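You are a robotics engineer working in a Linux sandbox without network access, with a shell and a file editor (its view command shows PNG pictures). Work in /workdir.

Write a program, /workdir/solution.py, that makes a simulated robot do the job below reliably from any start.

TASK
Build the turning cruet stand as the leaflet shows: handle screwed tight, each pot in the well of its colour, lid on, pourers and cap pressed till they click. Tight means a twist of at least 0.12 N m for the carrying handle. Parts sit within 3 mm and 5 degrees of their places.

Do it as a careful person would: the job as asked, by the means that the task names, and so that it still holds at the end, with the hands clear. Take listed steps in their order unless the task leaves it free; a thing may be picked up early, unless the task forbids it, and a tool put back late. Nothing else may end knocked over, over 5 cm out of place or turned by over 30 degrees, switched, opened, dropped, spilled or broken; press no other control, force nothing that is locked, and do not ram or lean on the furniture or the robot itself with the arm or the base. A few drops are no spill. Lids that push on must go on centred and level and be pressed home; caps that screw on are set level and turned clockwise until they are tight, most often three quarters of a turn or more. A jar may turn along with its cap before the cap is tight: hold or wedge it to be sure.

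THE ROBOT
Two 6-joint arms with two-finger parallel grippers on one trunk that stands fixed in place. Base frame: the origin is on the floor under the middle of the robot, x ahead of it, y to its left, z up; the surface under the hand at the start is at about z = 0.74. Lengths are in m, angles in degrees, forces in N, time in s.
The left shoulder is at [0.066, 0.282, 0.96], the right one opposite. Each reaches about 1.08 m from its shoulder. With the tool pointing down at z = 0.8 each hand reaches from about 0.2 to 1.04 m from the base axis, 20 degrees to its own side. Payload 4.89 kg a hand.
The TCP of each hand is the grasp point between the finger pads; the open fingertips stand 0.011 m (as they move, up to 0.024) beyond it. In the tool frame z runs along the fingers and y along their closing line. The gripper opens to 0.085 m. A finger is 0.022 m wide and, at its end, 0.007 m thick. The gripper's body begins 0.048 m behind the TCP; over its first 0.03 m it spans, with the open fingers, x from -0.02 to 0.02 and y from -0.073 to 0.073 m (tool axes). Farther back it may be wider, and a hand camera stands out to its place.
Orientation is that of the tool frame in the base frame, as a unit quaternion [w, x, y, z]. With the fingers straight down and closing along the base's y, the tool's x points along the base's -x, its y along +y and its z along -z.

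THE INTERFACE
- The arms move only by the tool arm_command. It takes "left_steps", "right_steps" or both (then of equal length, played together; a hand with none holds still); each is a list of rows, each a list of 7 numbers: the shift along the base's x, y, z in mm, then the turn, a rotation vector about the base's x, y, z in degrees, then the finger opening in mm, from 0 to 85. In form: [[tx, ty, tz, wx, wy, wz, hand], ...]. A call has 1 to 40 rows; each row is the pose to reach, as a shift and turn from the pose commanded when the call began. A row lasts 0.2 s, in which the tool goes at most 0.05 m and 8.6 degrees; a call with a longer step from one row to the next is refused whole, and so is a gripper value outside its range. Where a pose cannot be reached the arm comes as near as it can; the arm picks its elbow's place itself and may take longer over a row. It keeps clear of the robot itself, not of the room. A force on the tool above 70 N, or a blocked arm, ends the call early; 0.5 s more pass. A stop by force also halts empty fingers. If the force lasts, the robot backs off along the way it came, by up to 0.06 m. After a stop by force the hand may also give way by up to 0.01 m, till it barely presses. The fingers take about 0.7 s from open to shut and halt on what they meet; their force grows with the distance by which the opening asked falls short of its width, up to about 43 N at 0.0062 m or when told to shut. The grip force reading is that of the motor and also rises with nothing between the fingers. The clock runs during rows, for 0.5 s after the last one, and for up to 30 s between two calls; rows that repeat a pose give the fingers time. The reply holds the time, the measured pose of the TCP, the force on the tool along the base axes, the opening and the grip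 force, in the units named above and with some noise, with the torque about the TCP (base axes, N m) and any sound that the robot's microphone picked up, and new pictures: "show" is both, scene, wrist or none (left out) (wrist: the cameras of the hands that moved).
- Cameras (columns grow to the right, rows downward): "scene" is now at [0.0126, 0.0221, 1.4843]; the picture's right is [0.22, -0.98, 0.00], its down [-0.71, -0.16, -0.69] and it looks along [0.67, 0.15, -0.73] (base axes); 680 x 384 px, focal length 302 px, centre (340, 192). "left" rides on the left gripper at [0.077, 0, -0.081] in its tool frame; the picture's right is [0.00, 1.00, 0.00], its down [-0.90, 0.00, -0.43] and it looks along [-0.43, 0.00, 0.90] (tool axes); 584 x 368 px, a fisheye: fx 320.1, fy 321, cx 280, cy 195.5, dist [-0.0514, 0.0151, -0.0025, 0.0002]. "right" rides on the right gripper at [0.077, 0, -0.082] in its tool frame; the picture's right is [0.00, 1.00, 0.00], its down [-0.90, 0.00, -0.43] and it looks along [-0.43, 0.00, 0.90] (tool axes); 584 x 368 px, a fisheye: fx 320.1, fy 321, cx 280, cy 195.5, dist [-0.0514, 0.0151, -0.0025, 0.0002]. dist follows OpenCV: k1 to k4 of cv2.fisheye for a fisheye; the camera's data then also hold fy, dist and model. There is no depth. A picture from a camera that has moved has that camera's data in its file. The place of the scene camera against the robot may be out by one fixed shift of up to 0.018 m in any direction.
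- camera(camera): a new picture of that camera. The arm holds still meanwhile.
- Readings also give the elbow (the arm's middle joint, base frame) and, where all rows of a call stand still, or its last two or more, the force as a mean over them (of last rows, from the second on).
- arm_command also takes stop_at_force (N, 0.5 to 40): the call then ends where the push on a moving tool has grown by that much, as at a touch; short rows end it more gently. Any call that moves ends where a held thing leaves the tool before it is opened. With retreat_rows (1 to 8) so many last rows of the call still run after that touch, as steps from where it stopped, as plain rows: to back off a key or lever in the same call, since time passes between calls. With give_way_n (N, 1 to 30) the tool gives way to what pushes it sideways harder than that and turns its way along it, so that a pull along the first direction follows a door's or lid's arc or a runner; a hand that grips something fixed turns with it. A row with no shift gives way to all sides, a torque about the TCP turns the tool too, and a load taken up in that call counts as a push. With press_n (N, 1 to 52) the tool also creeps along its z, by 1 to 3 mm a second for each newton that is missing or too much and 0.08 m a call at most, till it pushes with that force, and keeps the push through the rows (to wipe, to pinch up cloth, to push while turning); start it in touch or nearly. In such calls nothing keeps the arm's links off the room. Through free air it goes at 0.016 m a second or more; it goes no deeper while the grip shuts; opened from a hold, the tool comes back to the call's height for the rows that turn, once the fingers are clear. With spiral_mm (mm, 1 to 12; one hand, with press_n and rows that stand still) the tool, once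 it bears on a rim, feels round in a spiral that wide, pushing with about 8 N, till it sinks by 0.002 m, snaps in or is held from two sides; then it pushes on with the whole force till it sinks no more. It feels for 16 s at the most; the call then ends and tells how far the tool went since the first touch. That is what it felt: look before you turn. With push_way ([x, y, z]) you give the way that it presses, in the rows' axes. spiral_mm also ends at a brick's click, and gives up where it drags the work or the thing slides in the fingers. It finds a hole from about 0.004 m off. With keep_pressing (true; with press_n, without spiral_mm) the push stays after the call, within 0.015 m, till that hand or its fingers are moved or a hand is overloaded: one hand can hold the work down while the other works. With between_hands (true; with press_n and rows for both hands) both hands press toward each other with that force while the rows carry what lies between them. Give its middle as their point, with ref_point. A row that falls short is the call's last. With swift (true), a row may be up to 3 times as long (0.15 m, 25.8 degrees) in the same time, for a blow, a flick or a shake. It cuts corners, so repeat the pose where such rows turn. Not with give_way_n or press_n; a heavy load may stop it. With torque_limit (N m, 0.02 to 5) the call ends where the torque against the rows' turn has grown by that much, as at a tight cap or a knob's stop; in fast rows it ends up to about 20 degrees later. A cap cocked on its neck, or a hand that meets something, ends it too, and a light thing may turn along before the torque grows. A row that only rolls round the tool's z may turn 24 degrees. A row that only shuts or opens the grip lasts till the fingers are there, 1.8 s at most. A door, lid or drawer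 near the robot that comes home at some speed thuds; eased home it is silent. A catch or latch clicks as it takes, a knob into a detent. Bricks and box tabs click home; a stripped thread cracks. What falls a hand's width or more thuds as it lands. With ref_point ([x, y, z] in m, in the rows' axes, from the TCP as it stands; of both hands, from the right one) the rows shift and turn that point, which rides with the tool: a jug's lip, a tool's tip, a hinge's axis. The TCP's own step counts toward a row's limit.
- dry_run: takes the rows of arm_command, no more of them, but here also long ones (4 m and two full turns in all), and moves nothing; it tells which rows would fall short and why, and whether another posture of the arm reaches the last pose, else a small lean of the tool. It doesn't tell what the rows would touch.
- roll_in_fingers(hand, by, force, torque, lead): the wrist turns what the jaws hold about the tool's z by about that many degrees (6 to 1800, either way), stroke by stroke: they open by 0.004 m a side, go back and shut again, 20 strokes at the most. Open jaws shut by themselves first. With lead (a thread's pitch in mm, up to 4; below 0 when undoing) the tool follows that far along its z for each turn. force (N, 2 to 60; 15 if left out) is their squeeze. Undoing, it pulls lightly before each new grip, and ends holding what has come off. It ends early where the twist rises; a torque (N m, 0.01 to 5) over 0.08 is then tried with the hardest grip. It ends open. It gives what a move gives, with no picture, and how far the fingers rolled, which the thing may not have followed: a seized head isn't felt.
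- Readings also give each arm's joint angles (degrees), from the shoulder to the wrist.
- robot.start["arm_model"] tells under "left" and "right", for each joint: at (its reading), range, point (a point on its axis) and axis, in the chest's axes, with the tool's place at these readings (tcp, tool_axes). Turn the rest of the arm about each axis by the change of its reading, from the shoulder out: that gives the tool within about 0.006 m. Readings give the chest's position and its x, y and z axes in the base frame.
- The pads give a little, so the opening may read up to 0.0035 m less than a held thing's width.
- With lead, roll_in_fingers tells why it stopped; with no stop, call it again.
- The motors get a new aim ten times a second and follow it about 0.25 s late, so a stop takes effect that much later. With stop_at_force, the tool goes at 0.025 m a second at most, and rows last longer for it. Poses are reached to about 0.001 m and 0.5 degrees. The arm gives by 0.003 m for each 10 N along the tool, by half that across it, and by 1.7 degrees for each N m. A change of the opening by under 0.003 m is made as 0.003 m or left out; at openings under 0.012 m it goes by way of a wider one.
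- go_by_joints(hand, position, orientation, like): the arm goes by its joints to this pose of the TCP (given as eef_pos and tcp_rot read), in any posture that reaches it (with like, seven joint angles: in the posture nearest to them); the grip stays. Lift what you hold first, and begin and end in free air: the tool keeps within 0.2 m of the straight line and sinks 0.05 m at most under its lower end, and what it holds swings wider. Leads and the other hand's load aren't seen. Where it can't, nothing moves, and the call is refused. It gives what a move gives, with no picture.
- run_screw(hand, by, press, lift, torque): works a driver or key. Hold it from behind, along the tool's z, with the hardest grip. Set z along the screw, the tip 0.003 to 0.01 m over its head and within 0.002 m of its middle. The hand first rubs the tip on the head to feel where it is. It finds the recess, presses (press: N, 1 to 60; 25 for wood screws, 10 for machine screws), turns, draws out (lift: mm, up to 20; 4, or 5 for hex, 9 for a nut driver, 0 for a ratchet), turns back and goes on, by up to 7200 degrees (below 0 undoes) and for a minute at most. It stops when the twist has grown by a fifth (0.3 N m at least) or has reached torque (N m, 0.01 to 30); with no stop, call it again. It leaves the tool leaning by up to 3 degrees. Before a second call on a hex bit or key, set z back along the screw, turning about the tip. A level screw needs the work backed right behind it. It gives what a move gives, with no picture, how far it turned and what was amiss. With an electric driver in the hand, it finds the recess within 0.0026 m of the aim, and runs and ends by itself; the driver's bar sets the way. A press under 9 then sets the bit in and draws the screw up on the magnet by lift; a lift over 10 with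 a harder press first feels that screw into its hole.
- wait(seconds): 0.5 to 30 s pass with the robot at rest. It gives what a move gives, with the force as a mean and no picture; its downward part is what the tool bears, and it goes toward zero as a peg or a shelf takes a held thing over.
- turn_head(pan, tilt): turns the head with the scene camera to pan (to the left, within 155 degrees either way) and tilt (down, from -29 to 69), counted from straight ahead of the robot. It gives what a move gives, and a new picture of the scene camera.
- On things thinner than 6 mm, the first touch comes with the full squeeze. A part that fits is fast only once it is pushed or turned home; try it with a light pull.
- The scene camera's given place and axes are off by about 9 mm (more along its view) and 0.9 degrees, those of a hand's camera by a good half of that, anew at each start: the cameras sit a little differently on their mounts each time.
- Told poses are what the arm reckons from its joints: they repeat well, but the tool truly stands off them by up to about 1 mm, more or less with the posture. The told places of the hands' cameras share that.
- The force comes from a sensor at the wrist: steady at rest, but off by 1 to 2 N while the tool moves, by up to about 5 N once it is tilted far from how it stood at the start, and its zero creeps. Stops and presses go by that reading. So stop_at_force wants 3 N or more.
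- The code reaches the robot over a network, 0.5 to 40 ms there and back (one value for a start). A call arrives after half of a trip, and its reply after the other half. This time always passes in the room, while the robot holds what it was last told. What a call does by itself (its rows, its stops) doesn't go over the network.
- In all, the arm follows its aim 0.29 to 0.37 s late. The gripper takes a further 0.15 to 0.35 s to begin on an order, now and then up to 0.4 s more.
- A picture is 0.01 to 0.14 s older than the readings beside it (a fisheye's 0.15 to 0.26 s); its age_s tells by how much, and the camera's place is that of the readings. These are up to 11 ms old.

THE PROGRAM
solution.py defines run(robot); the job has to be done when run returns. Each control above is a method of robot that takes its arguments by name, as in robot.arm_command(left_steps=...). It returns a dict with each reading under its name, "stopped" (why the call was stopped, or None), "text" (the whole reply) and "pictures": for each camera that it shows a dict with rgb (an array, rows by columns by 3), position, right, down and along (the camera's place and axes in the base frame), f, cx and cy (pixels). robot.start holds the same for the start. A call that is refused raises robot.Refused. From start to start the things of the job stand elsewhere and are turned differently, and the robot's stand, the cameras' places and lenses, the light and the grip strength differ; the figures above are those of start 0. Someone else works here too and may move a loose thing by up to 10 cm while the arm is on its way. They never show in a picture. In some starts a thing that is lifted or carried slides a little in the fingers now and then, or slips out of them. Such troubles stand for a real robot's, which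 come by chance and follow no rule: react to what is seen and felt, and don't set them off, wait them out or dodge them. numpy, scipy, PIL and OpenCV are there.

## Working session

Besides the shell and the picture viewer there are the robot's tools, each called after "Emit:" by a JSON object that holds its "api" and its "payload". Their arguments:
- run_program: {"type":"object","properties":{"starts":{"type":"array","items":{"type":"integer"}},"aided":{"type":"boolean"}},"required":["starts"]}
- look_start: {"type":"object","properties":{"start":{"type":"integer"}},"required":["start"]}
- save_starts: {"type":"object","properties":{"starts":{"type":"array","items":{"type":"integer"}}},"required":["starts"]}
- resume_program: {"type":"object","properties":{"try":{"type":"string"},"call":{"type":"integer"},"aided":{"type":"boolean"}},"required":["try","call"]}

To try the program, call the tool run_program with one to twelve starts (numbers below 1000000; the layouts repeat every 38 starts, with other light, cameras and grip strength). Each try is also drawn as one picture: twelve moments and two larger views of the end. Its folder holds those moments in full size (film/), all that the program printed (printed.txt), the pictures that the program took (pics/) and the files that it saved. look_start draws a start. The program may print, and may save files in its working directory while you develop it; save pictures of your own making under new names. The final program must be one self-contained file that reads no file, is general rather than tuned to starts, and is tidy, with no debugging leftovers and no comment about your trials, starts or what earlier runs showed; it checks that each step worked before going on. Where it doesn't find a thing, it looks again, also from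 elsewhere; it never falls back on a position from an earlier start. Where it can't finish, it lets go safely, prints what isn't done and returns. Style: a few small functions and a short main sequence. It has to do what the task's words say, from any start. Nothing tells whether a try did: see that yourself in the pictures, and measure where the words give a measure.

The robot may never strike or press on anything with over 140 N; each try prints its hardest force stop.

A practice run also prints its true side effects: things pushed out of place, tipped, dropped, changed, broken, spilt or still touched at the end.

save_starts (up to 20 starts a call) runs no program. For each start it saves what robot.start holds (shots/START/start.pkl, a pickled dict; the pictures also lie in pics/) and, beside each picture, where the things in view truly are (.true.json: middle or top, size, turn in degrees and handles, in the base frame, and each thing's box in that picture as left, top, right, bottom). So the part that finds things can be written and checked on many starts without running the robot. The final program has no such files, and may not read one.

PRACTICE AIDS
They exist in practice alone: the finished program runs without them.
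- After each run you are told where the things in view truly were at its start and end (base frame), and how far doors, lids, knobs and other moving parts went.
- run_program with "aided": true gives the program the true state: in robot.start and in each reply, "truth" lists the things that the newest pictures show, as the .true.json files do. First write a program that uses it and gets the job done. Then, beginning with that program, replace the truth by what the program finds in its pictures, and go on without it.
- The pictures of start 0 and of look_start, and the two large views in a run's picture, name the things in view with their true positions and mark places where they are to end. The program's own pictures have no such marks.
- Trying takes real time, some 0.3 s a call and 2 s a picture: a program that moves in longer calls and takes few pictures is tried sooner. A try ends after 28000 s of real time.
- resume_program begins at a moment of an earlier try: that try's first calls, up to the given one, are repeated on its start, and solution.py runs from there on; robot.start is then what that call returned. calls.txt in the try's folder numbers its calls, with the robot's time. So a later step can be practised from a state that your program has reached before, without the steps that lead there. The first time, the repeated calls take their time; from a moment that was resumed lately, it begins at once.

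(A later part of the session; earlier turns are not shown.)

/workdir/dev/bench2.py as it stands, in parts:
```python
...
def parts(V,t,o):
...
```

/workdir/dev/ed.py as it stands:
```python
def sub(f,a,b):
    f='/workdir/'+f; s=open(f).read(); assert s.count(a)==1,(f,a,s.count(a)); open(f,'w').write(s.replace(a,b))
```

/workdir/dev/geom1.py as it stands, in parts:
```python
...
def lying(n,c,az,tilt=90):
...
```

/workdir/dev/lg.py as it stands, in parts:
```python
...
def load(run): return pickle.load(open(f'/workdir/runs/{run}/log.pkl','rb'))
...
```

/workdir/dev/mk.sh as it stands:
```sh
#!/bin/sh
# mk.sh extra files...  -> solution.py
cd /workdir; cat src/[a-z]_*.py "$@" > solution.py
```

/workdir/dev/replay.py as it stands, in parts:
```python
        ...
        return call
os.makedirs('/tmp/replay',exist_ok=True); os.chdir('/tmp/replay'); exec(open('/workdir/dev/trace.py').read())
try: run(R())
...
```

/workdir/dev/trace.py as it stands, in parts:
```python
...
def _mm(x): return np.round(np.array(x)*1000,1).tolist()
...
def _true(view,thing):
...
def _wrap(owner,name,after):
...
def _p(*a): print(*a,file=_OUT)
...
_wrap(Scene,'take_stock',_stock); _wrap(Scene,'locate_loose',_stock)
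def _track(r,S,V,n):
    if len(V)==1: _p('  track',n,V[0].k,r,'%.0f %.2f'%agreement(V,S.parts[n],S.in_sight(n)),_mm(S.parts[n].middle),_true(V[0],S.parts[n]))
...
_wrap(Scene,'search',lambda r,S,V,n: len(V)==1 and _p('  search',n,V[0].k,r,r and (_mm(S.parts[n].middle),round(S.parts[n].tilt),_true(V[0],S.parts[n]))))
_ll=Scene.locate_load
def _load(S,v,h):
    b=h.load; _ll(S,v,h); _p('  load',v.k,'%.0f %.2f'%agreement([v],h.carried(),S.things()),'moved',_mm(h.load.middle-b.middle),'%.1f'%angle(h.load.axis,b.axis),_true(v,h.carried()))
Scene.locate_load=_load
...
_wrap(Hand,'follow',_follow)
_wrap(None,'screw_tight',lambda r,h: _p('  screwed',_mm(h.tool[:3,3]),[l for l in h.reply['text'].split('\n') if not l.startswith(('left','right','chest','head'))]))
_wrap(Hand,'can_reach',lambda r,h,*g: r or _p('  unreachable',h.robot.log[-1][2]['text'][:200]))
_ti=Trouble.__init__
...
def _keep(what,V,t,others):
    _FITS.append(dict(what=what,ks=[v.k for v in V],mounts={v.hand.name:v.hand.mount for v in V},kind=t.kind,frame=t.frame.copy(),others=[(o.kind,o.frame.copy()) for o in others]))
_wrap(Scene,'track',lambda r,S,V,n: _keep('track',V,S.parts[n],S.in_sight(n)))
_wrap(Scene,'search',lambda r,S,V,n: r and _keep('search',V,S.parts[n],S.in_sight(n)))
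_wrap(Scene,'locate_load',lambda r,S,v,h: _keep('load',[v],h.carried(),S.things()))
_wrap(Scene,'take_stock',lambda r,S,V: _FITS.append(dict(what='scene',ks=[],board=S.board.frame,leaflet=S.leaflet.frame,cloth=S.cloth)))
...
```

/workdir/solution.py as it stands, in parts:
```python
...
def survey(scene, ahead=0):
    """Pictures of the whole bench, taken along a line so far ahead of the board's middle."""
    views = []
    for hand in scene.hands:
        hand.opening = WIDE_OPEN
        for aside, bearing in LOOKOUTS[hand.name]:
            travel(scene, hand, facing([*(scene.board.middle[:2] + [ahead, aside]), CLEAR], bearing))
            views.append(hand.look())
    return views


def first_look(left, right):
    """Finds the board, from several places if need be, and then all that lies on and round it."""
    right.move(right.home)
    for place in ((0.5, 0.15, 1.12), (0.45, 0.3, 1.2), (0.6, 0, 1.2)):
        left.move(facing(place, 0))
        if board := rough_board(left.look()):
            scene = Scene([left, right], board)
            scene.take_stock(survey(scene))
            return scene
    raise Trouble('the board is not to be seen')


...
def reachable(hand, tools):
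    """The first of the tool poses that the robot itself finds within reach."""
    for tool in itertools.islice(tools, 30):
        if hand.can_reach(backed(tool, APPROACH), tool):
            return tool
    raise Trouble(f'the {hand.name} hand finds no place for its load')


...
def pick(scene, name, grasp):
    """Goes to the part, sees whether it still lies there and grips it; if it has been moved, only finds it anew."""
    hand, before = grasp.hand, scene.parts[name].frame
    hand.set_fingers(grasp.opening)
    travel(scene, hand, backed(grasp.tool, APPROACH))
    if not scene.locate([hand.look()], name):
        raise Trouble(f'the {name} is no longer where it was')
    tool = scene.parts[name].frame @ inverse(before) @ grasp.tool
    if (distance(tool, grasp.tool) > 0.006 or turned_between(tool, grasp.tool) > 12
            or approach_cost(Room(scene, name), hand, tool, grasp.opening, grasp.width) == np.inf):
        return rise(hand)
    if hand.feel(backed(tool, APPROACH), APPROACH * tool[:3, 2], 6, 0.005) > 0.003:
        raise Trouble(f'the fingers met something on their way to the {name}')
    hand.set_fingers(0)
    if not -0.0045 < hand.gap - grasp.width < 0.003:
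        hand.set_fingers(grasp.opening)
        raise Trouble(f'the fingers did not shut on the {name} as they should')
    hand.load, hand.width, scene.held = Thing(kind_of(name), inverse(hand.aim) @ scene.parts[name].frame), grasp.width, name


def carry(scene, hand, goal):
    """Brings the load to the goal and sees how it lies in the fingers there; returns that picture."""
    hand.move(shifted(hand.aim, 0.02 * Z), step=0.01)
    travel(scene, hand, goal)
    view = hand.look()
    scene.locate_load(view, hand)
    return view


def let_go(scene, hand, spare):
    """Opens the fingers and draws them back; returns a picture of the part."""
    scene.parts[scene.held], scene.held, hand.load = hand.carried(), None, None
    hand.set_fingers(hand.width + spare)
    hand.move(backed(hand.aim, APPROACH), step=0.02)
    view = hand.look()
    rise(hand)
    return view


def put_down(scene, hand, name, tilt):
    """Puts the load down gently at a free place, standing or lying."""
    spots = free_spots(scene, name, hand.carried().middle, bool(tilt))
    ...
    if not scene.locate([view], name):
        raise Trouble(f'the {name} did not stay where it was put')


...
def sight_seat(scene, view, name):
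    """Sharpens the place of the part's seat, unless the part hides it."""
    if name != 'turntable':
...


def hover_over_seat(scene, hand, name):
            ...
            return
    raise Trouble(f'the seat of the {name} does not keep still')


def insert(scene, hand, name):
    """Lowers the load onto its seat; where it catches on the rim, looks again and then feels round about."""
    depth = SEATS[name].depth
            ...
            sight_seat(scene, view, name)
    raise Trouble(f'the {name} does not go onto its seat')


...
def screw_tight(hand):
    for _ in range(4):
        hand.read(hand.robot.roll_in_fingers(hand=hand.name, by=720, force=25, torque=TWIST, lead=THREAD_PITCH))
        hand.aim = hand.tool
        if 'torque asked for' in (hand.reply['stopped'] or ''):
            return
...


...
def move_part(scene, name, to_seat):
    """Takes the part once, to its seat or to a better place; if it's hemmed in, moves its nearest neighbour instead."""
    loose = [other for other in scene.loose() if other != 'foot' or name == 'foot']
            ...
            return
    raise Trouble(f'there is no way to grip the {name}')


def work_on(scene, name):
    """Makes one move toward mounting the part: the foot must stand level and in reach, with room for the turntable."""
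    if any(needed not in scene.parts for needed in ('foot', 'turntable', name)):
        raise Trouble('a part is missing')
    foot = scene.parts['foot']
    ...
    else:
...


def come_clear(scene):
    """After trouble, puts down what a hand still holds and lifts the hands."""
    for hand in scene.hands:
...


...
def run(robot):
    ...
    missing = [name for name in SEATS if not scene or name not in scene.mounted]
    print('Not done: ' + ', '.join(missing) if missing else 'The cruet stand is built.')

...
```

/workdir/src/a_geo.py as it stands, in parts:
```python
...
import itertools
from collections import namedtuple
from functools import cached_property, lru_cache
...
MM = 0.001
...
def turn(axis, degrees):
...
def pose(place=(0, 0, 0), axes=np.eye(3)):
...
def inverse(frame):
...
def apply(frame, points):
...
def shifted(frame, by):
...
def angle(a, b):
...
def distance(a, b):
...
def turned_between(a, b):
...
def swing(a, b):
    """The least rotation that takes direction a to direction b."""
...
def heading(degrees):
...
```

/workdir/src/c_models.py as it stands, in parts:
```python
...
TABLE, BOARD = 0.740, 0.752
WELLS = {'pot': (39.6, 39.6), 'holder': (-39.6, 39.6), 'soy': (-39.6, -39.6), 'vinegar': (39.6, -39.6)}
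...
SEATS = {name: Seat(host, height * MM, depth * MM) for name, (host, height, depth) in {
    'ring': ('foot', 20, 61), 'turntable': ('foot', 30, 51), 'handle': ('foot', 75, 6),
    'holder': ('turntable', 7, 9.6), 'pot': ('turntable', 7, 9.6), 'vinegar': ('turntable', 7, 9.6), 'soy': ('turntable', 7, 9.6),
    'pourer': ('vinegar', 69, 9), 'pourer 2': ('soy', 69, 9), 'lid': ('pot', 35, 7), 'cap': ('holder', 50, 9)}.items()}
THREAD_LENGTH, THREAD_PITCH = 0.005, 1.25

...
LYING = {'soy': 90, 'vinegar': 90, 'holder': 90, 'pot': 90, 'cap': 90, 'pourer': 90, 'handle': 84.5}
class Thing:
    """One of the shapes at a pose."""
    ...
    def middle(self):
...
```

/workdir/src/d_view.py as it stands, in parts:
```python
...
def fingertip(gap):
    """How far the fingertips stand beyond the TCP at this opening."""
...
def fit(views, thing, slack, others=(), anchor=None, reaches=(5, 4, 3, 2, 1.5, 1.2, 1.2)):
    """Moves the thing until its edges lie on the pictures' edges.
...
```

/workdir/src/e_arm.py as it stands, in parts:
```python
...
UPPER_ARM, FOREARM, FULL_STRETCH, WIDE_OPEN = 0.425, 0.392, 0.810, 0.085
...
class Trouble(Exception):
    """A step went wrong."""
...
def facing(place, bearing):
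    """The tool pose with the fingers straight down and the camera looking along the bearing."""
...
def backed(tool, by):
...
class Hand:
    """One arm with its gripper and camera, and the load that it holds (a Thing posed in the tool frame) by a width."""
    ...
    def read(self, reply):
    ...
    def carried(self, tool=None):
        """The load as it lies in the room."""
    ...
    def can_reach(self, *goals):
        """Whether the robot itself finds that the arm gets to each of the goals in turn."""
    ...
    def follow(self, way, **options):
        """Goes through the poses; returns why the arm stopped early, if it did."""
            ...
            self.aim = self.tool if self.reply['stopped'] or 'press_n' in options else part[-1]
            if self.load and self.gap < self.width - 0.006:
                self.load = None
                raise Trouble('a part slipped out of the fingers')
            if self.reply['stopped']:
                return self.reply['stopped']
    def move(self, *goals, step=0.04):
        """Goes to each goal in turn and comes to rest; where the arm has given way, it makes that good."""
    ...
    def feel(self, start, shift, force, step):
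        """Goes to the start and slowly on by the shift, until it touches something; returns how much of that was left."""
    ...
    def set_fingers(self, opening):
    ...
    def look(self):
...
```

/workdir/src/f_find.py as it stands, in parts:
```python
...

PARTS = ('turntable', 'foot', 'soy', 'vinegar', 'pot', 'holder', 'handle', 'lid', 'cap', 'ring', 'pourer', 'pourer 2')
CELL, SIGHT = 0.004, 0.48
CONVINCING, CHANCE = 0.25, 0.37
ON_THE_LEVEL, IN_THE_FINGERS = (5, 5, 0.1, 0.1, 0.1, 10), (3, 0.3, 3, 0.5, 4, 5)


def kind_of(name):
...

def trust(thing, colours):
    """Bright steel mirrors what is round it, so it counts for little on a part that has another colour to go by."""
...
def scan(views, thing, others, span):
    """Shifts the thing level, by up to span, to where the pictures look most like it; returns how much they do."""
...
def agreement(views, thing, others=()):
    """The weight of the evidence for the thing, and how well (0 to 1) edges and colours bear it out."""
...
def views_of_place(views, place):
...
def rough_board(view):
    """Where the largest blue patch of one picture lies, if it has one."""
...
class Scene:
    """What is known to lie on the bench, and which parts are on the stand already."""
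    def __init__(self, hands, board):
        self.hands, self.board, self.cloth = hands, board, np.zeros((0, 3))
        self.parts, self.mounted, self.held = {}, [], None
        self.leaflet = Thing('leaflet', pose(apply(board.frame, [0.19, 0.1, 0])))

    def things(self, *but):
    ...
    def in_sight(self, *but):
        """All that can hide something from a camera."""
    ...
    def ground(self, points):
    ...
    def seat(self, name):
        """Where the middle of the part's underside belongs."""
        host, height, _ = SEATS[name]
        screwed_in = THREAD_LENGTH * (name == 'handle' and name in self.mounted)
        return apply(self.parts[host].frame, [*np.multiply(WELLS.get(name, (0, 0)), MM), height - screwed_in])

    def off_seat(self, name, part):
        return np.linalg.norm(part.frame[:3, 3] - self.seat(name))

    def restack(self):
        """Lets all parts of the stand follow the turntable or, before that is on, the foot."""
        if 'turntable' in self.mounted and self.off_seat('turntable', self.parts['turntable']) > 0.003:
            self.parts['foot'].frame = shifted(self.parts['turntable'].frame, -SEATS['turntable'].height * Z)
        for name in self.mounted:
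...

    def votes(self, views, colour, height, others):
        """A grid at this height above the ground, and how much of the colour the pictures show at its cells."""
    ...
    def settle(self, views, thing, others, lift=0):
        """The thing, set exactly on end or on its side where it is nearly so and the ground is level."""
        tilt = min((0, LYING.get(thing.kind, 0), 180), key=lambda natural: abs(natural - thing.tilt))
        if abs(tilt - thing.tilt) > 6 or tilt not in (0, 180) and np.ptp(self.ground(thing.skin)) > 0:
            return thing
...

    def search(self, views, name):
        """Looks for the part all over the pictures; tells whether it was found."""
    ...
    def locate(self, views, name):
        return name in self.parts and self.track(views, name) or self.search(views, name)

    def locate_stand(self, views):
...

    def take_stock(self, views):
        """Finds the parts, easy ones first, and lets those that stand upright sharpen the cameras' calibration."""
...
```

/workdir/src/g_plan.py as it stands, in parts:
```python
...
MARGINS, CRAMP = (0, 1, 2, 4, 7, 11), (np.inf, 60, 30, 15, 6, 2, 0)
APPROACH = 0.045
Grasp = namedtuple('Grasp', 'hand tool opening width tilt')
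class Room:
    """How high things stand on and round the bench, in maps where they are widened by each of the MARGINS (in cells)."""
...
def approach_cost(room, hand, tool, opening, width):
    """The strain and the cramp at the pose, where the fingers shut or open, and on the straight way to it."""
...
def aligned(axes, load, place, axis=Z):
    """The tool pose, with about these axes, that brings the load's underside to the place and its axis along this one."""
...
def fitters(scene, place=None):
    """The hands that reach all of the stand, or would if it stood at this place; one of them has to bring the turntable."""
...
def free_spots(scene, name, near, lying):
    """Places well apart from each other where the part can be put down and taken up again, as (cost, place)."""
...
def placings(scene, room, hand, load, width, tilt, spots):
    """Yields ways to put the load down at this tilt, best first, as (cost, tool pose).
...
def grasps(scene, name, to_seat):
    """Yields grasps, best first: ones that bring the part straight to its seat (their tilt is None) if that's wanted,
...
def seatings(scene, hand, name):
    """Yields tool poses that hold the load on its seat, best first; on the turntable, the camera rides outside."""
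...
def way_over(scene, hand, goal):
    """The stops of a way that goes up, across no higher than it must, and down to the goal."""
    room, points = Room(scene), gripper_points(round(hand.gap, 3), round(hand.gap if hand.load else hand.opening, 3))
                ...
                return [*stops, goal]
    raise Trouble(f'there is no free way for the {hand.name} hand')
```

```bash
cd /workdir; cp -r src /tmp/src_ctx4; python - <<'E'
import sys; sys.path.insert(0,'dev')
from ed import sub
f='src/f_find.py'
s=open(f).read()
a=s.index('    def search(self, views, name):'); b=s.index('    def take_stock(self, views):')
new='''    def plausibility(self, thing, last_tilt):
        """A part is unlikely to have flipped over, or to stand aslant on level ground."""
        aslant = abs(resting_tilt(thing) - thing.tilt) > 8 and np.ptp(self.ground(thing.skin)) == 0
        return (0.7 if aslant else 1) * (0.8 if abs(thing.tilt - last_tilt) > 135 else 1)

    def search(self, views, name, last=None):
        """Looks for the part all over the pictures."""
        on_stand = self.mounted if name in ('foot', *self.mounted) else ()
        others, lift = self.in_sight(name, *on_stand, *['foot'] * bool(on_stand)), SEATS[name].height if name in self.mounted else 0
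        best, found = -np.inf, NOTHING
        for (near, guess), first in itertools.product(self.guesses(views, kind_of(name), others, lift), ((4,), (9, 6, 5))):
            thing = fit(near, Thing(guess.kind, guess.frame), (8, 8, 3, 10, 10, 15), others, reaches=(*first, 3, 3, 2, 1.5, 1.2))
            (evidence, match), odds = agreement(near, thing, others), self.plausibility(thing, last.tilt if last else 0)
            if match > CONVINCING and evidence * odds > best:
                best, found = evidence * odds, Find(max(match * odds, CONVINCING), self.settle(near, thing, others, lift))
        return found

    def track(self, views, name, last):
        """Looks for the part about where it should lie, which is worth a bonus."""
        others, finds = self.in_sight(name), []
        views = views_of_place(views, last.middle) if len(views) > 1 else views
        spins = (0, -7, 7) if name == 'turntable' else (0, -12, 12) if 45 < last.tilt < 135 else (0,)
        for spin, span in itertools.product(spins, (0.004, 0.014)):
            thing = Thing(last.kind, pose(last.middle, turn(Z, spin)) @ pose(-last.middle) @ last.frame)
            scan(views, thing, others, span)
            fit(views, thing, ON_THE_LEVEL, others, reaches=(4, 3, 2, 1.5, 1.2, 1.2))
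            finds.append(Find(1.3 * agreement(views, thing, others)[1], thing))
        return best_of(finds)

    def adopt(self, name, find, least=CONVINCING):
        if find.match >= least:
            self.parts[name] = find.thing
        return find.match >= least

    def sharpen(self, views, name, least=CONVINCING):
        return name in self.parts and self.adopt(name, self.track(views, name, self.parts[name]), least)

    def locate(self, views, name):
        """Finds the part where it should lie or, if the pictures leave a doubt of that, anywhere in them."""
        last = self.parts.get(name)
        find = self.track(views, name, last) if last else NOTHING
        return self.adopt(name, find if find.match > SURE else best_of([find, self.search(views, name, last)]))

    def locate_stand(self, views):
        found = self.locate(views, 'turntable' if 'turntable' in self.mounted else 'foot')
        self.restack()
        return found

    def locate_loose(self, views):
        """Finds the loose parts where they were, or else anywhere on the bench, or else on their seats."""
        doubtful = [name for name in PARTS if name not in (*self.mounted, 'foot') and not self.sharpen(views, name, SURE)]
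        for name, last in [(name, self.parts.pop(name, None)) for name in doubtful]:
            finds = [self.search(views, name, last), self.track(views, name, last) if last else NOTHING]
            if not self.adopt(name, best_of(finds)) and self.has_seat(name):
                self.adopt(name, self.track(views, name, Thing(kind_of(name), pose(self.seat(name)))), SURE)

    def locate_load(self, view, hand, handicap=1.4):
        """Sharpens how the load lies in the fingers; that it has slid or swung there must show more clearly by the handicap."""
        others, pads, expected = self.things(), backed(view.tool, 0.008 - fingertip(hand.width)), hand.carried()
        guesses = [(expected.frame, AS_GRIPPED, handicap)]
        for slide, swung in itertools.product((0, 0.005, 0.01, -0.005), (0, 12, -12)):
            guesses.append((shifted(pads @ pose(axes=turn(Y, swung)) @ inverse(pads) @ expected.frame, -slide * Z), IN_THE_FINGERS, 1))
        finds = [Find(CONVINCING, expected)]
        for frame, slack, bonus in guesses:
            thing = fit([view], Thing(expected.kind, frame), slack, others, pads, (4, 3, 2, 1.5, 1.2, 1.2))
            finds.append(Find(bonus * agreement([view], thing, others)[1], thing))
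        hand.load = Thing(expected.kind, inverse(view.tool) @ best_of(finds).thing.frame)

'''
s=s[:a]+new+s[b:]
open(f,'w').write(s)
sub(f,'''CONVINCING, CHANCE = 0.25, 0.37
ON_THE_LEVEL, IN_THE_FINGERS = (5, 5, 0.1, 0.1, 0.1, 10), (3, 0.3, 3, 0.5, 4, 5)

''','''CONVINCING, SURE, CHANCE = 0.25, 0.45, 0.37
ON_THE_LEVEL, AS_GRIPPED, IN_THE_FINGERS = (5, 5, 0.1, 0.1, 0.1, 10), (0.15, 0.3, 0.15, 0.1, 0.2, 5), (3, 0.3, 3, 0.5, 4, 5)
Find = namedtuple('Find', 'match thing')
NOTHING = Find(0, None)


def best_of(finds):
    return max(finds, key=lambda find: find.match)

''')
sub(f,'''def trust(thing''','''def resting_tilt(thing):
    """The nearest tilt at which the thing can rest on level ground."""
    return min((0, LYING.get(thing.kind, 0), 180), key=lambda tilt: abs(tilt - thing.tilt))


def trust(thing''')
sub(f,"        tilt = min((0, LYING.get(thing.kind, 0), 180), key=lambda natural: abs(natural - thing.tilt))\n","        tilt = resting_tilt(thing)\n")
sub(f,"        self.parts, self.mounted, self.held = {}, [], None\n","        self.parts, self.mounted, self.held, self.screwed_in, self.failed = {}, [], None, 0, deque(maxlen=2)\n")
sub(f,'''        screwed_in = THREAD_LENGTH * (name == 'handle' and name in self.mounted)
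        return apply(self.parts[host].frame, [*np.multiply(WELLS.get(name, (0, 0)), MM), height - screwed_in])

    def off_seat(self, name, part):
        return np.linalg.norm(part.frame[:3, 3] - self.seat(name))

    def restack(self):
        """Lets all parts of the stand follow the turntable or, before that is on, the foot."""
        if 'turntable' in self.mounted and self.off_seat('turntable', self.parts['turntable']) > 0.003:
''','''        return apply(self.parts[host].frame, [*np.multiply(WELLS.get(name, (0, 0)), MM), height - self.screwed_in * (name == 'handle')])

    def has_seat(self, name):
        return name in SEATS and SEATS[name].host in self.parts and SEATS[name].host in ('foot', *self.mounted)

    def on_seat(self, name, part, within=0.005):
        return self.has_seat(name) and np.linalg.norm(part.frame[:3, 3] - self.seat(name)) < within

    def restack(self):
        """Lets all parts of the stand follow the turntable or, before that is on, the foot."""
        if 'turntable' in self.mounted and not self.on_seat('turntable', self.parts['turntable'], 0.003):
''')
sub(f,"            self.search(views, name)\n            if name in ('soy'","            self.locate(views, name)\n            if name in ('soy'")
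sub('src/a_geo.py','from collections import namedtuple','from collections import deque, namedtuple')

f='src/e_arm.py'
sub(f,'''            if self.load and self.gap < self.width - 0.006:
                self.load = None
                raise Trouble('a part slipped out of the fingers')
''','''            if self.load and self.gap < self.width - 0.005:
                self.load, self.width = self.load if self.gap > 0.004 else None, self.gap
                raise Trouble('a part has slipped')
''')
f='src/g_plan.py'
sub(f,'APPROACH = 0.045','APPROACH = 0.05')
sub(f,'''    """The stops of a way that goes up, across no higher than it must, and down to the goal."""''','''    """The stops of a way that goes up, across no higher than it must, and down to the goal; none if there's no such way."""''')
sub(f,'''    raise Trouble(f'there is no free way for the {hand.name} hand')''','''    return []''')
E
cat > src/h_work.py <<'E'


# ---------------------------------------------------------------- getting about and looking

CLEAR = 0.96
# Where each hand takes its pictures of the bench: how far left of the board's middle, and along which bearing.
LOOKOUTS = {'left': ((0.1, 90), (0.32, 90), (0.36, -90), (0.12, -90)), 'right': ((-0.12, -90), (-0.34, -90), (-0.38, 90), (-0.14, 90))}


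def rise(hand):
    if hand.aim[2, 3] < CLEAR - 0.005:
        hand.move(shifted(hand.aim, (CLEAR - hand.aim[2, 3]) * Z))


def go_over(scene, hand, goal):
    if not (stops := way_over(scene, hand, goal)):
        raise Trouble(f'there is no free way for the {hand.name} hand')
    hand.move(*stops)


def park(scene, hand):
    if distance(hand.aim, hand.home) > 0.01:
        go_over(scene, hand, hand.home)


def make_way(scene, hand):
    park(scene, next(other for other in scene.hands if other is not hand))


def survey(scene, ahead=0):
    """Pictures of the whole bench, taken along a line so far ahead of the board's middle."""
    views = []
    for hand in scene.hands:
        make_way(scene, hand)
        hand.opening = WIDE_OPEN
        for aside, bearing in LOOKOUTS[hand.name]:
            if stops := way_over(scene, hand, facing([*(scene.board.middle[:2] + [ahead, aside]), CLEAR], bearing)):
                hand.move(*stops)
                views.append(hand.look())
    return views


def first_look(left, right):
    """Finds the board, from several places if need be, and then all that lies on and round it."""
    right.move(right.home)
    for place in ((0.5, 0.15, 1.12), (0.45, 0.3, 1.2), (0.6, 0, 1.2)):
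        left.move(facing(place, 0))
        if board := rough_board(left.look()):
            scene = Scene([left, right], board)
            scene.take_stock(survey(scene))
            return scene
    raise Trouble('the board is not to be seen')


def look_again(scene):
    """Finds the stand and the loose parts anew, from further places while something is missing."""
    views = []
    for ahead in (0, -0.16, 0.08):
        views += survey(scene, ahead)
        stand_seen = scene.locate_stand(views)
        scene.locate_loose(views)
        if stand_seen and len(scene.parts) == len(PARTS):
            return


# ---------------------------------------------------------------- taking parts and putting them down

def gets_to(scene, hand, tool):
    """Whether there is a free way to the pose, and the robot itself finds it within reach."""
    make_way(scene, hand)
    return way_over(scene, hand, backed(tool, APPROACH)) and hand.can_reach(backed(tool, APPROACH), tool)


def reachable(scene, hand, tools):
    for tool in itertools.islice(tools, 30):
        if gets_to(scene, hand, tool):
            return tool
    raise Trouble(f'the {hand.name} hand finds no place for its load')


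def best_grasp(scene, name, to_seat):
    """The best grasp that a hand gets to, apart from those that have lately failed."""
    fresh = (grasp for grasp in grasps(scene, name, to_seat)
             if all(distance(grasp.tool, tool) > 0.015 or turned_between(grasp.tool, tool) > 20 for tool in scene.failed))
    return next((grasp for grasp in itertools.islice(fresh, 40) if gets_to(scene, grasp.hand, grasp.tool)), None)


def pick(scene, name, grasp):
    """Goes to the part, sees whether it still lies there and grips it; if it has been moved, only finds it anew."""
    hand, before = grasp.hand, scene.parts[name].frame
    scene.failed.append(grasp.tool)
    hand.set_fingers(grasp.opening)
    go_over(scene, hand, backed(grasp.tool, APPROACH))
    if not scene.locate([hand.look()], name):
        raise Trouble(f'the {name} is no longer where it was')
    tool = scene.parts[name].frame @ inverse(before) @ grasp.tool
    if (distance(tool, grasp.tool) > 0.008 or turned_between(tool, grasp.tool) > 12
            or approach_cost(Room(scene, name), hand, tool, grasp.opening, grasp.width) == np.inf):
        scene.failed.pop()
        return rise(hand)
    if hand.feel(backed(tool, APPROACH), APPROACH * tool[:3, 2], 6, 0.005) > 0.003:
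        raise Trouble(f'the fingers met something on their way to the {name}')
    hand.set_fingers(0)
    if not -0.0045 < hand.gap - grasp.width < 0.003:
        hand.set_fingers(grasp.opening)
        raise Trouble(f'the fingers did not shut on the {name} as they should')
    hand.load, hand.width, scene.held = Thing(kind_of(name), inverse(hand.aim) @ scene.parts[name].frame), grasp.width, name
    scene.failed.clear()


def carry(scene, hand, goal):
    """Brings the load to the goal and sees how it lies in the fingers there; returns that picture."""
    hand.move(shifted(hand.aim, 0.02 * Z), step=0.01)
    go_over(scene, hand, goal)
    view = hand.look()
    scene.locate_load(view, hand)
    return view


def let_go(scene, hand, spare):
    """Opens the fingers and draws them back; returns a picture of the part."""
    scene.parts[scene.held], scene.held, hand.load = hand.carried(), None, None
    hand.set_fingers(hand.width + spare)
    hand.move(backed(hand.aim, APPROACH), step=0.02)
    view = hand.look()
    rise(hand)
    return view


def put_down(scene, hand, name, tilt):
    """Puts the load down gently at a free place, standing or lying."""
    spots = free_spots(scene, name, hand.carried().middle, bool(tilt))
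    tool = reachable(scene, hand, (tool for _, tool in placings(scene, Room(scene), hand, hand.load, hand.width, tilt, spots)))
    planned = hand.carried(tool)
    carry(scene, hand, shifted(tool, 0.025 * Z))
    tool = aligned(tool[:3, :3], hand.load, planned.frame[:3, 3], planned.axis)
    hand.feel(shifted(tool, 0.006 * Z), -0.016 * Z, 4, 0.002)
    view = let_go(scene, hand, 0.016)
    scene.parts[name] = scene.settle([view], scene.parts[name], scene.things(name))
    if not scene.locate([view], name):
        raise Trouble(f'the {name} did not stay where it was put')


# ---------------------------------------------------------------- building the stand

HOVER, TWIST = 0.015, 0.2
FEELERS = [0 * X, 0 * X] + [radius * heading(bearing) for radius in (0.0016, 0.003) for bearing in (0, 180, 60, 240, 120, 300)]


def sight_seat(scene, view, name):
    """Sharpens the place of the part's seat, unless the part hides it."""
    if name != 'turntable' and not scene.locate_stand([view]):
        raise Trouble('the stand is no longer where it was')
    if SEATS[name].host not in ('foot', 'turntable'):
        scene.sharpen([view], SEATS[name].host)


def hover_over_seat(scene, hand, name):
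    for _ in range(3):
        tool = reachable(scene, hand, seatings(scene, hand, name))
        sight_seat(scene, carry(scene, hand, shifted(tool, (SEATS[name].depth + HOVER) * Z)), name)
        if kind_of(name) in FASTENERS and angle(hand.load.axis, -Z) > 5:
            raise Trouble(f'the {name} lies askew in the fingers')
        if distance(aligned(tool[:3, :3], hand.load, scene.seat(name)), tool) < 0.012:
            return
    raise Trouble(f'the seat of the {name} does not keep still')


def insert(scene, hand, name):
    """Lowers the load onto its seat; where it catches on the rim, looks again and then feels round about."""
    depth = SEATS[name].depth
    hover_over_seat(scene, hand, name)
    for count, offset in enumerate(FEELERS):
        tool = aligned(hand.aim[:3, :3], hand.load, scene.seat(name) + offset)
        if not hand.feel(shifted(tool, (depth + 0.005) * Z), -(depth + 0.012) * Z, 4, 0.003):
            break
        if hand.carried().frame[2, 3] < scene.seat(name)[2] + 0.003:
            return
        hand.move(shifted(tool, (depth + 0.008) * Z), step=0.01)
        if count % 3 == 0:
            view = hand.look()
            scene.locate_load(view, hand, 1.1)
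            sight_seat(scene, view, name)
    hand.move(shifted(tool, (depth + HOVER) * Z), step=0.01)
    raise Trouble(f'the {name} does not go onto its seat')


def press_home(scene, hand):
    """Presses harder and harder; tells whether the part has clicked."""
    for force in (14, 22, 30, 38, 46, 52):
        if not hand.clicked:
            hand.follow([hand.aim] * 5, press_n=force)
    return hand.clicked


def screw_tight(scene, hand):
    """Rolls the handle until the twist rises; tells whether that was at the end of the thread."""
    for _ in range(4):
        hand.read(hand.robot.roll_in_fingers(hand=hand.name, by=720, force=25, torque=TWIST, lead=THREAD_PITCH))
        hand.aim = hand.tool
        scene.screwed_in = min(scene.screwed_in + THREAD_PITCH * MM * hand.reply['fingers rolled'] / 360, THREAD_LENGTH)
        if 'torque asked for' in (hand.reply['stopped'] or ''):
            return scene.screwed_in > 0.7 * THREAD_LENGTH
    scene.screwed_in = 0
    return False


FASTENERS = {'handle': screw_tight, 'pourer': press_home, 'cap': press_home}


def mount(scene, hand, name):
    """Puts the load on its seat, and makes it fast or sees that it sits there."""
    hand.clicked, fasten = False, FASTENERS.get(kind_of(name))
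    if not scene.on_seat(name, hand.carried()):
        insert(scene, hand, name)
    fast = fasten and fasten(scene, hand)
    view = let_go(scene, hand, 0.012)
    part = scene.parts[name]
    part.frame = pose([*part.frame[:2, 3], scene.seat(name)[2]], swing(part.axis, Z) @ part.frame[:3, :3])
    if not (fast if fasten else scene.sharpen([view], name) and scene.on_seat(name, scene.parts[name])):
        raise Trouble(f'the {name} is not home')
    scene.count_as_mounted(name)


def move_part(scene, name, to_seat):
    """Takes the part once, to its seat or to a better place; if it's hemmed in, moves its nearest neighbour instead."""
    loose = [other for other in scene.loose() if other != 'foot' or name == 'foot']
    for other in sorted(loose, key=lambda other: np.linalg.norm(scene.parts[other].middle - scene.parts[name].middle))[:3]:
        if grasp := best_grasp(scene, other, to_seat and other == name):
            pick(scene, other, grasp)
            if grasp.hand.load and grasp.tilt is None:
                mount(scene, grasp.hand, other)
            elif grasp.hand.load:
                put_down(scene, grasp.hand, other, grasp.tilt)
            return
    scene.failed.clear()
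    raise Trouble(f'there is no way to grip the {name}')


def work_on(scene, name):
    """Makes one move toward mounting the part: the foot must stand level and in reach, with room for the turntable."""
    if any(needed not in scene.parts for needed in ('foot', 'turntable', name)):
        raise Trouble('a part is missing')
    foot = scene.parts['foot']
    crowding = [other for other in scene.loose() if other not in ('foot', 'ring', 'turntable')
                and np.linalg.norm((scene.parts[other].middle - foot.middle)[:2]) < 0.14]
    if kind_of(name) not in FASTENERS and scene.on_seat(name, scene.parts[name], 0.003):
        scene.count_as_mounted(name)
    elif not scene.mounted and (foot.tilt > 2 or not fitters(scene)):
        move_part(scene, 'foot', False)
    elif name == 'turntable' and crowding:
        move_part(scene, crowding[0], False)
    else:
        move_part(scene, name, True)


def come_clear(scene):
    """After trouble, puts down what a hand still holds and lifts the hands."""
    for hand in scene.hands:
        if hand.load and scene.on_seat(scene.held, hand.carried(), 0.007):
            let_go(scene, hand, 0.012)
        elif hand.load:
            put_down(scene, hand, scene.held, LYING.get(hand.load.kind, 0) if angle(hand.load.axis, -Z) > 67 else 0)
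        elif hand.aim[2, 3] < CLEAR - 0.005:
            hand.move(backed(hand.aim, APPROACH), step=0.02)
            rise(hand)
    scene.held = None


def add_part(scene, robot, name):
    """Works until the part is mounted, and after any trouble looks the bench over again; tells whether it is."""
    in_doubt = len(scene.parts) < len(PARTS)
    for _ in range(12):
        try:
            if in_doubt:
                come_clear(scene)
                look_again(scene)
            work_on(scene, name)
            in_doubt = False
        except (Trouble, robot.Refused) as trouble:
            print(f'While at the {name}: {trouble}.')
            in_doubt = True
        if name in scene.mounted:
            return True
    return False


def stand_back(scene):
    """Lowers whatever is still held until it touches, lets go of it and parks the hands."""
    for hand in scene.hands:
        if hand.load:
            hand.feel(hand.aim, (TABLE - hand.aim[2, 3]) * Z, 4, 0.005)
            let_go(scene, hand, 0.016)
        rise(hand)
    for hand in scene.hands:
        park(scene, hand)


def run(robot):
    to_do = list(SEATS)
    try:
        scene = first_look(Hand(robot, 'left'), Hand(robot, 'right'))
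        while to_do and add_part(scene, robot, to_do[0]):
            to_do.pop(0)
        stand_back(scene)
    except (Trouble, robot.Refused) as trouble:
        print(f'Stopped: {trouble}.')
    print('Not done: ' + ', '.join(to_do) if to_do else 'The cruet stand is built.')
E
python - <<'E'
import sys; sys.path.insert(0,'/workdir/dev')
from ed import sub
sub('src/f_find.py','''    def votes(self''','''    def count_as_mounted(self, name):
        self.mounted.append(name)
        self.restack()

    def votes(self''')
sub('src/c_models.py','THREAD_LENGTH, THREAD_PITCH = 0.005, 1.25','THREAD_LENGTH, THREAD_PITCH = 5 * MM, 1.25 * MM')
sub('src/h_work.py','lead=THREAD_PITCH))','lead=THREAD_PITCH / MM))')
sub('src/h_work.py','THREAD_PITCH * MM * hand','THREAD_PITCH * hand')
s=open('/workdir/dev/trace.py').read()
a=s.index('def _track('); b=s.index('_ll=Scene.locate_load')
s=s[:a]+'''def _track(r,S,V,n,last):
    if len(V)==1: _p('  track',n,V[0].k,'%.2f'%r.match,_mm(r.thing.middle),'d',_mm(np.linalg.norm(r.thing.middle-last.middle)),_true(V[0],r.thing))
_wrap(Scene,'track',_track)
_wrap(Scene,'search',lambda r,S,V,n,last=None: len(V)!=8 or last is not None and 1 or 0 and 0)
_wrap(Scene,'search',lambda r,S,V,n,last=None: (len(V)!=8 or last) and _p('  search',n,V[0].k,'%.2f'%r.match,r.thing and (_mm(r.thing.middle),round(r.thing.tilt),_true(V[0],r.thing))))
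'''.replace("_wrap(Scene,'search',lambda r,S,V,n,last=None: len(V)!=8 or last is not None and 1 or 0 and 0)\n","")+s[b:]
s=s.replace('def _load(S,v,h):\n    b=h.load; _ll(S,v,h);','def _load(S,v,h,*a):\n    b=h.load; _ll(S,v,h,*a);')
s=s.replace("_wrap(None,'screw_tight',lambda r,h: _p('  screwed',","_wrap(None,'screw_tight',lambda r,S,h: _p('  screwed',r,_mm(S.screwed_in),")
s=s.replace("_wrap(Hand,'can_reach'","FASTENERS['handle']=screw_tight\n_wrap(Hand,'can_reach'")
s=s.replace("lambda r,S,V,n: _keep('track',V,S.parts[n],S.in_sight(n))","lambda r,S,V,n,last: _keep('track',V,r.thing,S.in_sight(n))")
s=s.replace("lambda r,S,V,n: r and _keep('search',V,S.parts[n],S.in_sight(n))","lambda r,S,V,n,last=None: r.thing and _keep('search',V,r.thing,S.in_sight(n))")
s=s.replace("lambda r,S,v,h: _keep(","lambda r,S,v,h,*a: _keep(")
s=s.replace("ks=[v.k for v in V]","ks=[v.k for v in V]")
open('/workdir/dev/trace.py','w').write(s)
E
cd dev; time python replay.py 016_start6 140; cut -c1-170 /tmp/replay/trace.txt
```

```text
ended at 24
stock turntable:[709.8, 338.9, 771.8]/0 err[-0.2, -0.1, -0.2]/0 foot:[775.2, 38.3, 792.5]/0 err[0.2, 0.3, -0.5]/0 soy:[588.1, -125.0, 791.0]/0 err[0.1, 0.0, -0.0]/0 vineg
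real	0m33.561s
user	0m33.431s
sys	0m0.396s
```

```bash
cd /workdir; python - <<'E'
import sys; sys.path.insert(0,'/workdir/dev')
from ed import sub
sub('src/h_work.py',"    if not scene.on_seat(name, hand.carried()):\n","    if not scene.on_seat(name, hand.carried(), 0.007):\n")
E
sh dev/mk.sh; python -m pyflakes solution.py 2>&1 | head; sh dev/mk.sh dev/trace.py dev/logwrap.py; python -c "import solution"
```

```text
python3.13: No module named pyflakes
```

Emit:
{"api": "run_program", "payload": {"starts": [79,92,104,91], "aided": true}}

```text
start 79: the program ran to its end; ended at 855 s after 336 calls; force stops 0; side effects: none; picture: runs/017_start79/film.png
truly, at the start (base frame, m): iron foot middle [0.726, 0.284, 0.793], turned -2.0 degrees; bearing ring middle [0.572, 0.299, 0.757], turned -91.0 degrees; bamboo turntable middle [0.747, 0.577, 0.772], turned -174.0 degrees; soy sauce cruet middle [0.685, -0.063, 0.791], turned 18.0 degrees; vinegar cruet middle [0.91, -0.059, 0.762], turned -92.0 degrees; chilli pot middle [0.803, 0.132, 0.773], turned 176.0 degrees; chilli pot lid middle [0.572, 0.22, 0.767], turned -150.0 degrees; toothpick holder middle [0.712, 0.121, 0.781], turned -25.0 degrees; carrying handle middle [0.579, 0.46, 0.765], turned -166.0 degrees; steel pourer middle [0.667, 0.038, 0.764], turned 5.0 degrees; steel pourer middle [0.862, -0.13, 0.752], turned 56.0 degrees; toothpick cap middle [0.905, 0.212, 0.749], turned 142.0 degrees; yellow t-shirt middle [0.666, -0.261, 0.752], its own corners (two of the hem, then the upper outer ends) [[0.541, -0.19, 0.742], [0.554, -0.187, 0.752], [0.642, -0.272, 0.756], [0.647, -0.288, 0.745]], the middle of its top edge [0.568, -0.333, 0.749], 25% lying open; blue board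 middle [0.675, 0.236, 0.753], turned -91.0 degrees
truly, at the end (base frame, m): iron foot middle [0.725, 0.284, 0.793], turned -2.0 degrees; bamboo turntable middle [0.725, 0.284, 0.802], turned 164.0 degrees; soy sauce cruet middle [0.773, 0.311, 0.828], turned -99.0 degrees; vinegar cruet middle [0.698, 0.332, 0.828], turned -140.0 degrees; chilli pot middle [0.677, 0.257, 0.81], turned -144.0 degrees; chilli pot lid middle [0.678, 0.258, 0.839], turned -107.0 degrees; toothpick holder middle [0.753, 0.237, 0.818], turned 111.0 degrees; carrying handle middle [0.725, 0.284, 0.864], turned 171.0 degrees; steel pourer middle [0.773, 0.311, 0.876], turned 105.0 degrees; steel pourer middle [0.698, 0.332, 0.876], turned 171.0 degrees; toothpick cap middle [0.753, 0.237, 0.849], turned 32.0 degrees
The cruet stand is built.
calls 336 cpu 120

start 92: the program ran to its end; ended at 800 s after 333 calls; force stops 0; side effects: none; picture: runs/017_start92/film.png
truly, at the start (base frame, m): iron foot middle [0.882, 0.068, 0.791], turned -73.0 degrees; bearing ring middle [0.64, 0.073, 0.757], turned -93.0 degrees; bamboo turntable middle [0.683, 0.411, 0.772], turned 119.0 degrees; soy sauce cruet middle [0.816, -0.263, 0.791], turned -25.0 degrees; vinegar cruet middle [0.722, -0.132, 0.791], turned 140.0 degrees; chilli pot middle [0.646, -0.253, 0.773], turned -77.0 degrees; chilli pot lid middle [0.547, -0.059, 0.767], turned -53.0 degrees; toothpick holder middle [0.624, -0.02, 0.781], turned 74.0 degrees; carrying handle middle [0.576, 0.251, 0.765], turned 1.0 degrees; steel pourer middle [0.73, -0.313, 0.751], turned -110.0 degrees; steel pourer middle [0.611, -0.079, 0.764], turned 50.0 degrees; toothpick cap middle [0.72, -0.026, 0.761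], turned 15.0 degrees; yellow t-shirt middle [0.666, -0.411, 0.752], its own corners (two of the hem, then the upper outer ends) [[0.541, -0.34, 0.742], [0.554, -0.337, 0.752], [0.642, -0.422, 0.756], [0.647, -0.438, 0.745]], the middle of its top edge [0.569, -0.483, 0.749], 25% lying open; blue board middle [0.695, 0.088, 0.753], turned -90.0 degrees; cruet stand leaflet middle [0.969, 0.388, 0.873], turned -90.0 degrees
truly, at the end (base frame, m): iron foot middle [0.734, 0.188, 0.793], turned -78.0 degrees; bamboo turntable middle [0.735, 0.189, 0.802], turned 87.0 degrees; soy sauce cruet middle [0.771, 0.148, 0.828], turned 148.0 degrees; vinegar cruet middle [0.776, 0.226, 0.828], turned 33.0 degrees; chilli pot middle [0.698, 0.23, 0.81], turned -78.0 degrees; chilli pot lid middle [0.698, 0.231, 0.839], turned -57.0 degrees; toothpick holder middle [0.694, 0.152, 0.818], turned 153.0 degrees; carrying handle middle [0.734, 0.188, 0.864], turned 5.0 degrees; steel pourer middle [0.771, 0.148, 0.876], turned 34.0 degrees; steel pourer middle [0.776, 0.226, 0.876], turned -1.0 degrees; toothpick cap middle [0.694, 0.152, 0.849], turned 82.0 degrees; yellow t-shirt middle [0.666, -0.411, 0.752], its own corners (two of the hem, then the upper outer ends) [[0.541, -0.34, 0.742], [0.554, -0.337, 0.752], [0.642, -0.422, 0.756], [0.647, -0.438, 0.745]], the middle of its top edge [0.569, -0.483, 0.749], 25% lying open
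The cruet stand is built.
calls 333 cpu 91

start 104: the program ran to its end; ended at 790 s after 335 calls; force stops 0; side effects: none; picture: runs/017_start104/film.png
truly, at the start (base frame, m): iron foot middle [0.699, 0.133, 0.793], turned 84.0 degrees; bearing ring middle [0.652, 0.274, 0.757], turned 178.0 degrees; bamboo turntable middle [0.719, 0.468, 0.772], turned -99.0 degrees; soy sauce cruet middle [0.912, -0.084, 0.791], turned 75.0 degrees; vinegar cruet middle [0.904, 0.135, 0.791], turned -54.0 degrees; chilli pot middle [0.934, 0.052, 0.767], turned 133.0 degrees; chilli pot lid middle [0.623, 0.013, 0.767], turned -177.0 degrees; carrying handle middle [0.558, 0.341, 0.758], turned 169.0 degrees; steel pourer middle [0.702, -0.09, 0.764], turned -26.0 degrees; steel pourer middle [0.788, -0.197, 0.752], turned -179.0 degrees; toothpick cap middle [0.703, -0.028, 0.761], turned -15.0 degrees; blue board middle [0.745, 0.188, 0.753], turned -90.0 degrees; yellow t-shirt middle [0.716, -0.312, 0.752], its own corners (two of the hem, then the upper outer ends) [[0.591, -0.241, 0.742], [0.604, -0.238, 0.752], [0.692, -0.322, 0.756], [0.697, -0.338, 0.745]], the middle of its top edge [0.618, -0.383, 0.749], 25% lying open
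truly, at the end (base frame, m): iron foot middle [0.699, 0.133, 0.793], turned 84.0 degrees; bamboo turntable middle [0.698, 0.132, 0.802], turned -125.0 degrees; soy sauce cruet middle [0.689, 0.187, 0.828], turned 33.0 degrees; vinegar cruet middle [0.644, 0.123, 0.828], turned -36.0 degrees; chilli pot middle [0.709, 0.078, 0.81], turned -137.0 degrees; chilli pot lid middle [0.71, 0.079, 0.839], turned -43.0 degrees; toothpick holder middle [0.754, 0.142, 0.818], turned 22.0 degrees; carrying handle middle [0.699, 0.133, 0.864], turned -177.0 degrees; steel pourer middle [0.689, 0.187, 0.876], turned 116.0 degrees; steel pourer middle [0.644, 0.123, 0.876], turned -138.0 degrees; toothpick cap middle [0.754, 0.142, 0.849], turned -158.0 degrees
The cruet stand is built.
calls 335 cpu 85

start 91: the program ran to its end; ended at 748 s after 313 calls; force stops 0; side effects: none; picture: runs/017_start91/film.png
truly, at the start (base frame, m): iron foot middle [0.788, 0.022, 0.793], turned -90.0 degrees; bearing ring middle [0.584, -0.055, 0.757], turned 171.0 degrees; bamboo turntable middle [0.689, 0.261, 0.772], turned 59.0 degrees; soy sauce cruet middle [0.781, -0.163, 0.791], turned 38.0 degrees; vinegar cruet middle [0.6, -0.221, 0.791], turned -118.0 degrees; chilli pot middle [0.88, -0.32, 0.768], turned 36.0 degrees; chilli pot lid middle [0.648, -0.142, 0.767], turned -59.0 degrees; toothpick holder middle [0.747, -0.233, 0.781], turned 75.0 degrees; carrying handle middle [0.514, 0.21, 0.761], turned 168.0 degrees; steel pourer middle [0.449, -0.086, 0.753], turned -56.0 degrees; steel pourer middle [0.783, -0.409, 0.753], turned 93.0 degrees; toothpick cap middle [0.651, 0.036, 0.761], turned -165.0 degrees; yellow t-shirt middle [0.666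, -0.461, 0.752], its own corners (two of the hem, then the upper outer ends) [[0.541, -0.39, 0.742], [0.554, -0.387, 0.752], [0.642, -0.472, 0.756], [0.647, -0.488, 0.745]], the middle of its top edge [0.569, -0.533, 0.749], 25% lying open; blue board middle [0.695, 0.038, 0.753], turned -90.0 degrees; cruet stand leaflet middle [0.969, 0.338, 0.873], turned -90.0 degrees
truly, at the end (base frame, m): iron foot middle [0.755, -0.022, 0.793], turned -98.0 degrees; bamboo turntable middle [0.756, -0.022, 0.802], turned 24.0 degrees; soy sauce cruet middle [0.736, -0.073, 0.828], turned 49.0 degrees; vinegar cruet middle [0.808, -0.041, 0.828], turned 26.0 degrees; chilli pot middle [0.776, 0.032, 0.81], turned -73.0 degrees; chilli pot lid middle [0.777, 0.033, 0.839], turned -132.0 degrees; toothpick holder middle [0.704, -0.001, 0.818], turned 36.0 degrees; carrying handle middle [0.755, -0.022, 0.864], turned 160.0 degrees; steel pourer middle [0.808, -0.041, 0.876], turned 112.0 degrees; steel pourer middle [0.736, -0.073, 0.876], turned -88.0 degrees; toothpick cap middle [0.704, -0.001, 0.849], turned -178.0 degrees; yellow t-shirt middle [0.666, -0.461, 0.752], its own corners (two of the hem, then the upper outer ends) [[0.541, -0.39, 0.742], [0.554, -0.387, 0.752], [0.642, -0.472, 0.756], [0.647, -0.488, 0.745]], the middle of its top edge [0.569, -0.533, 0.749], 25% lying open
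The cruet stand is built.
calls 313 cpu 72
```

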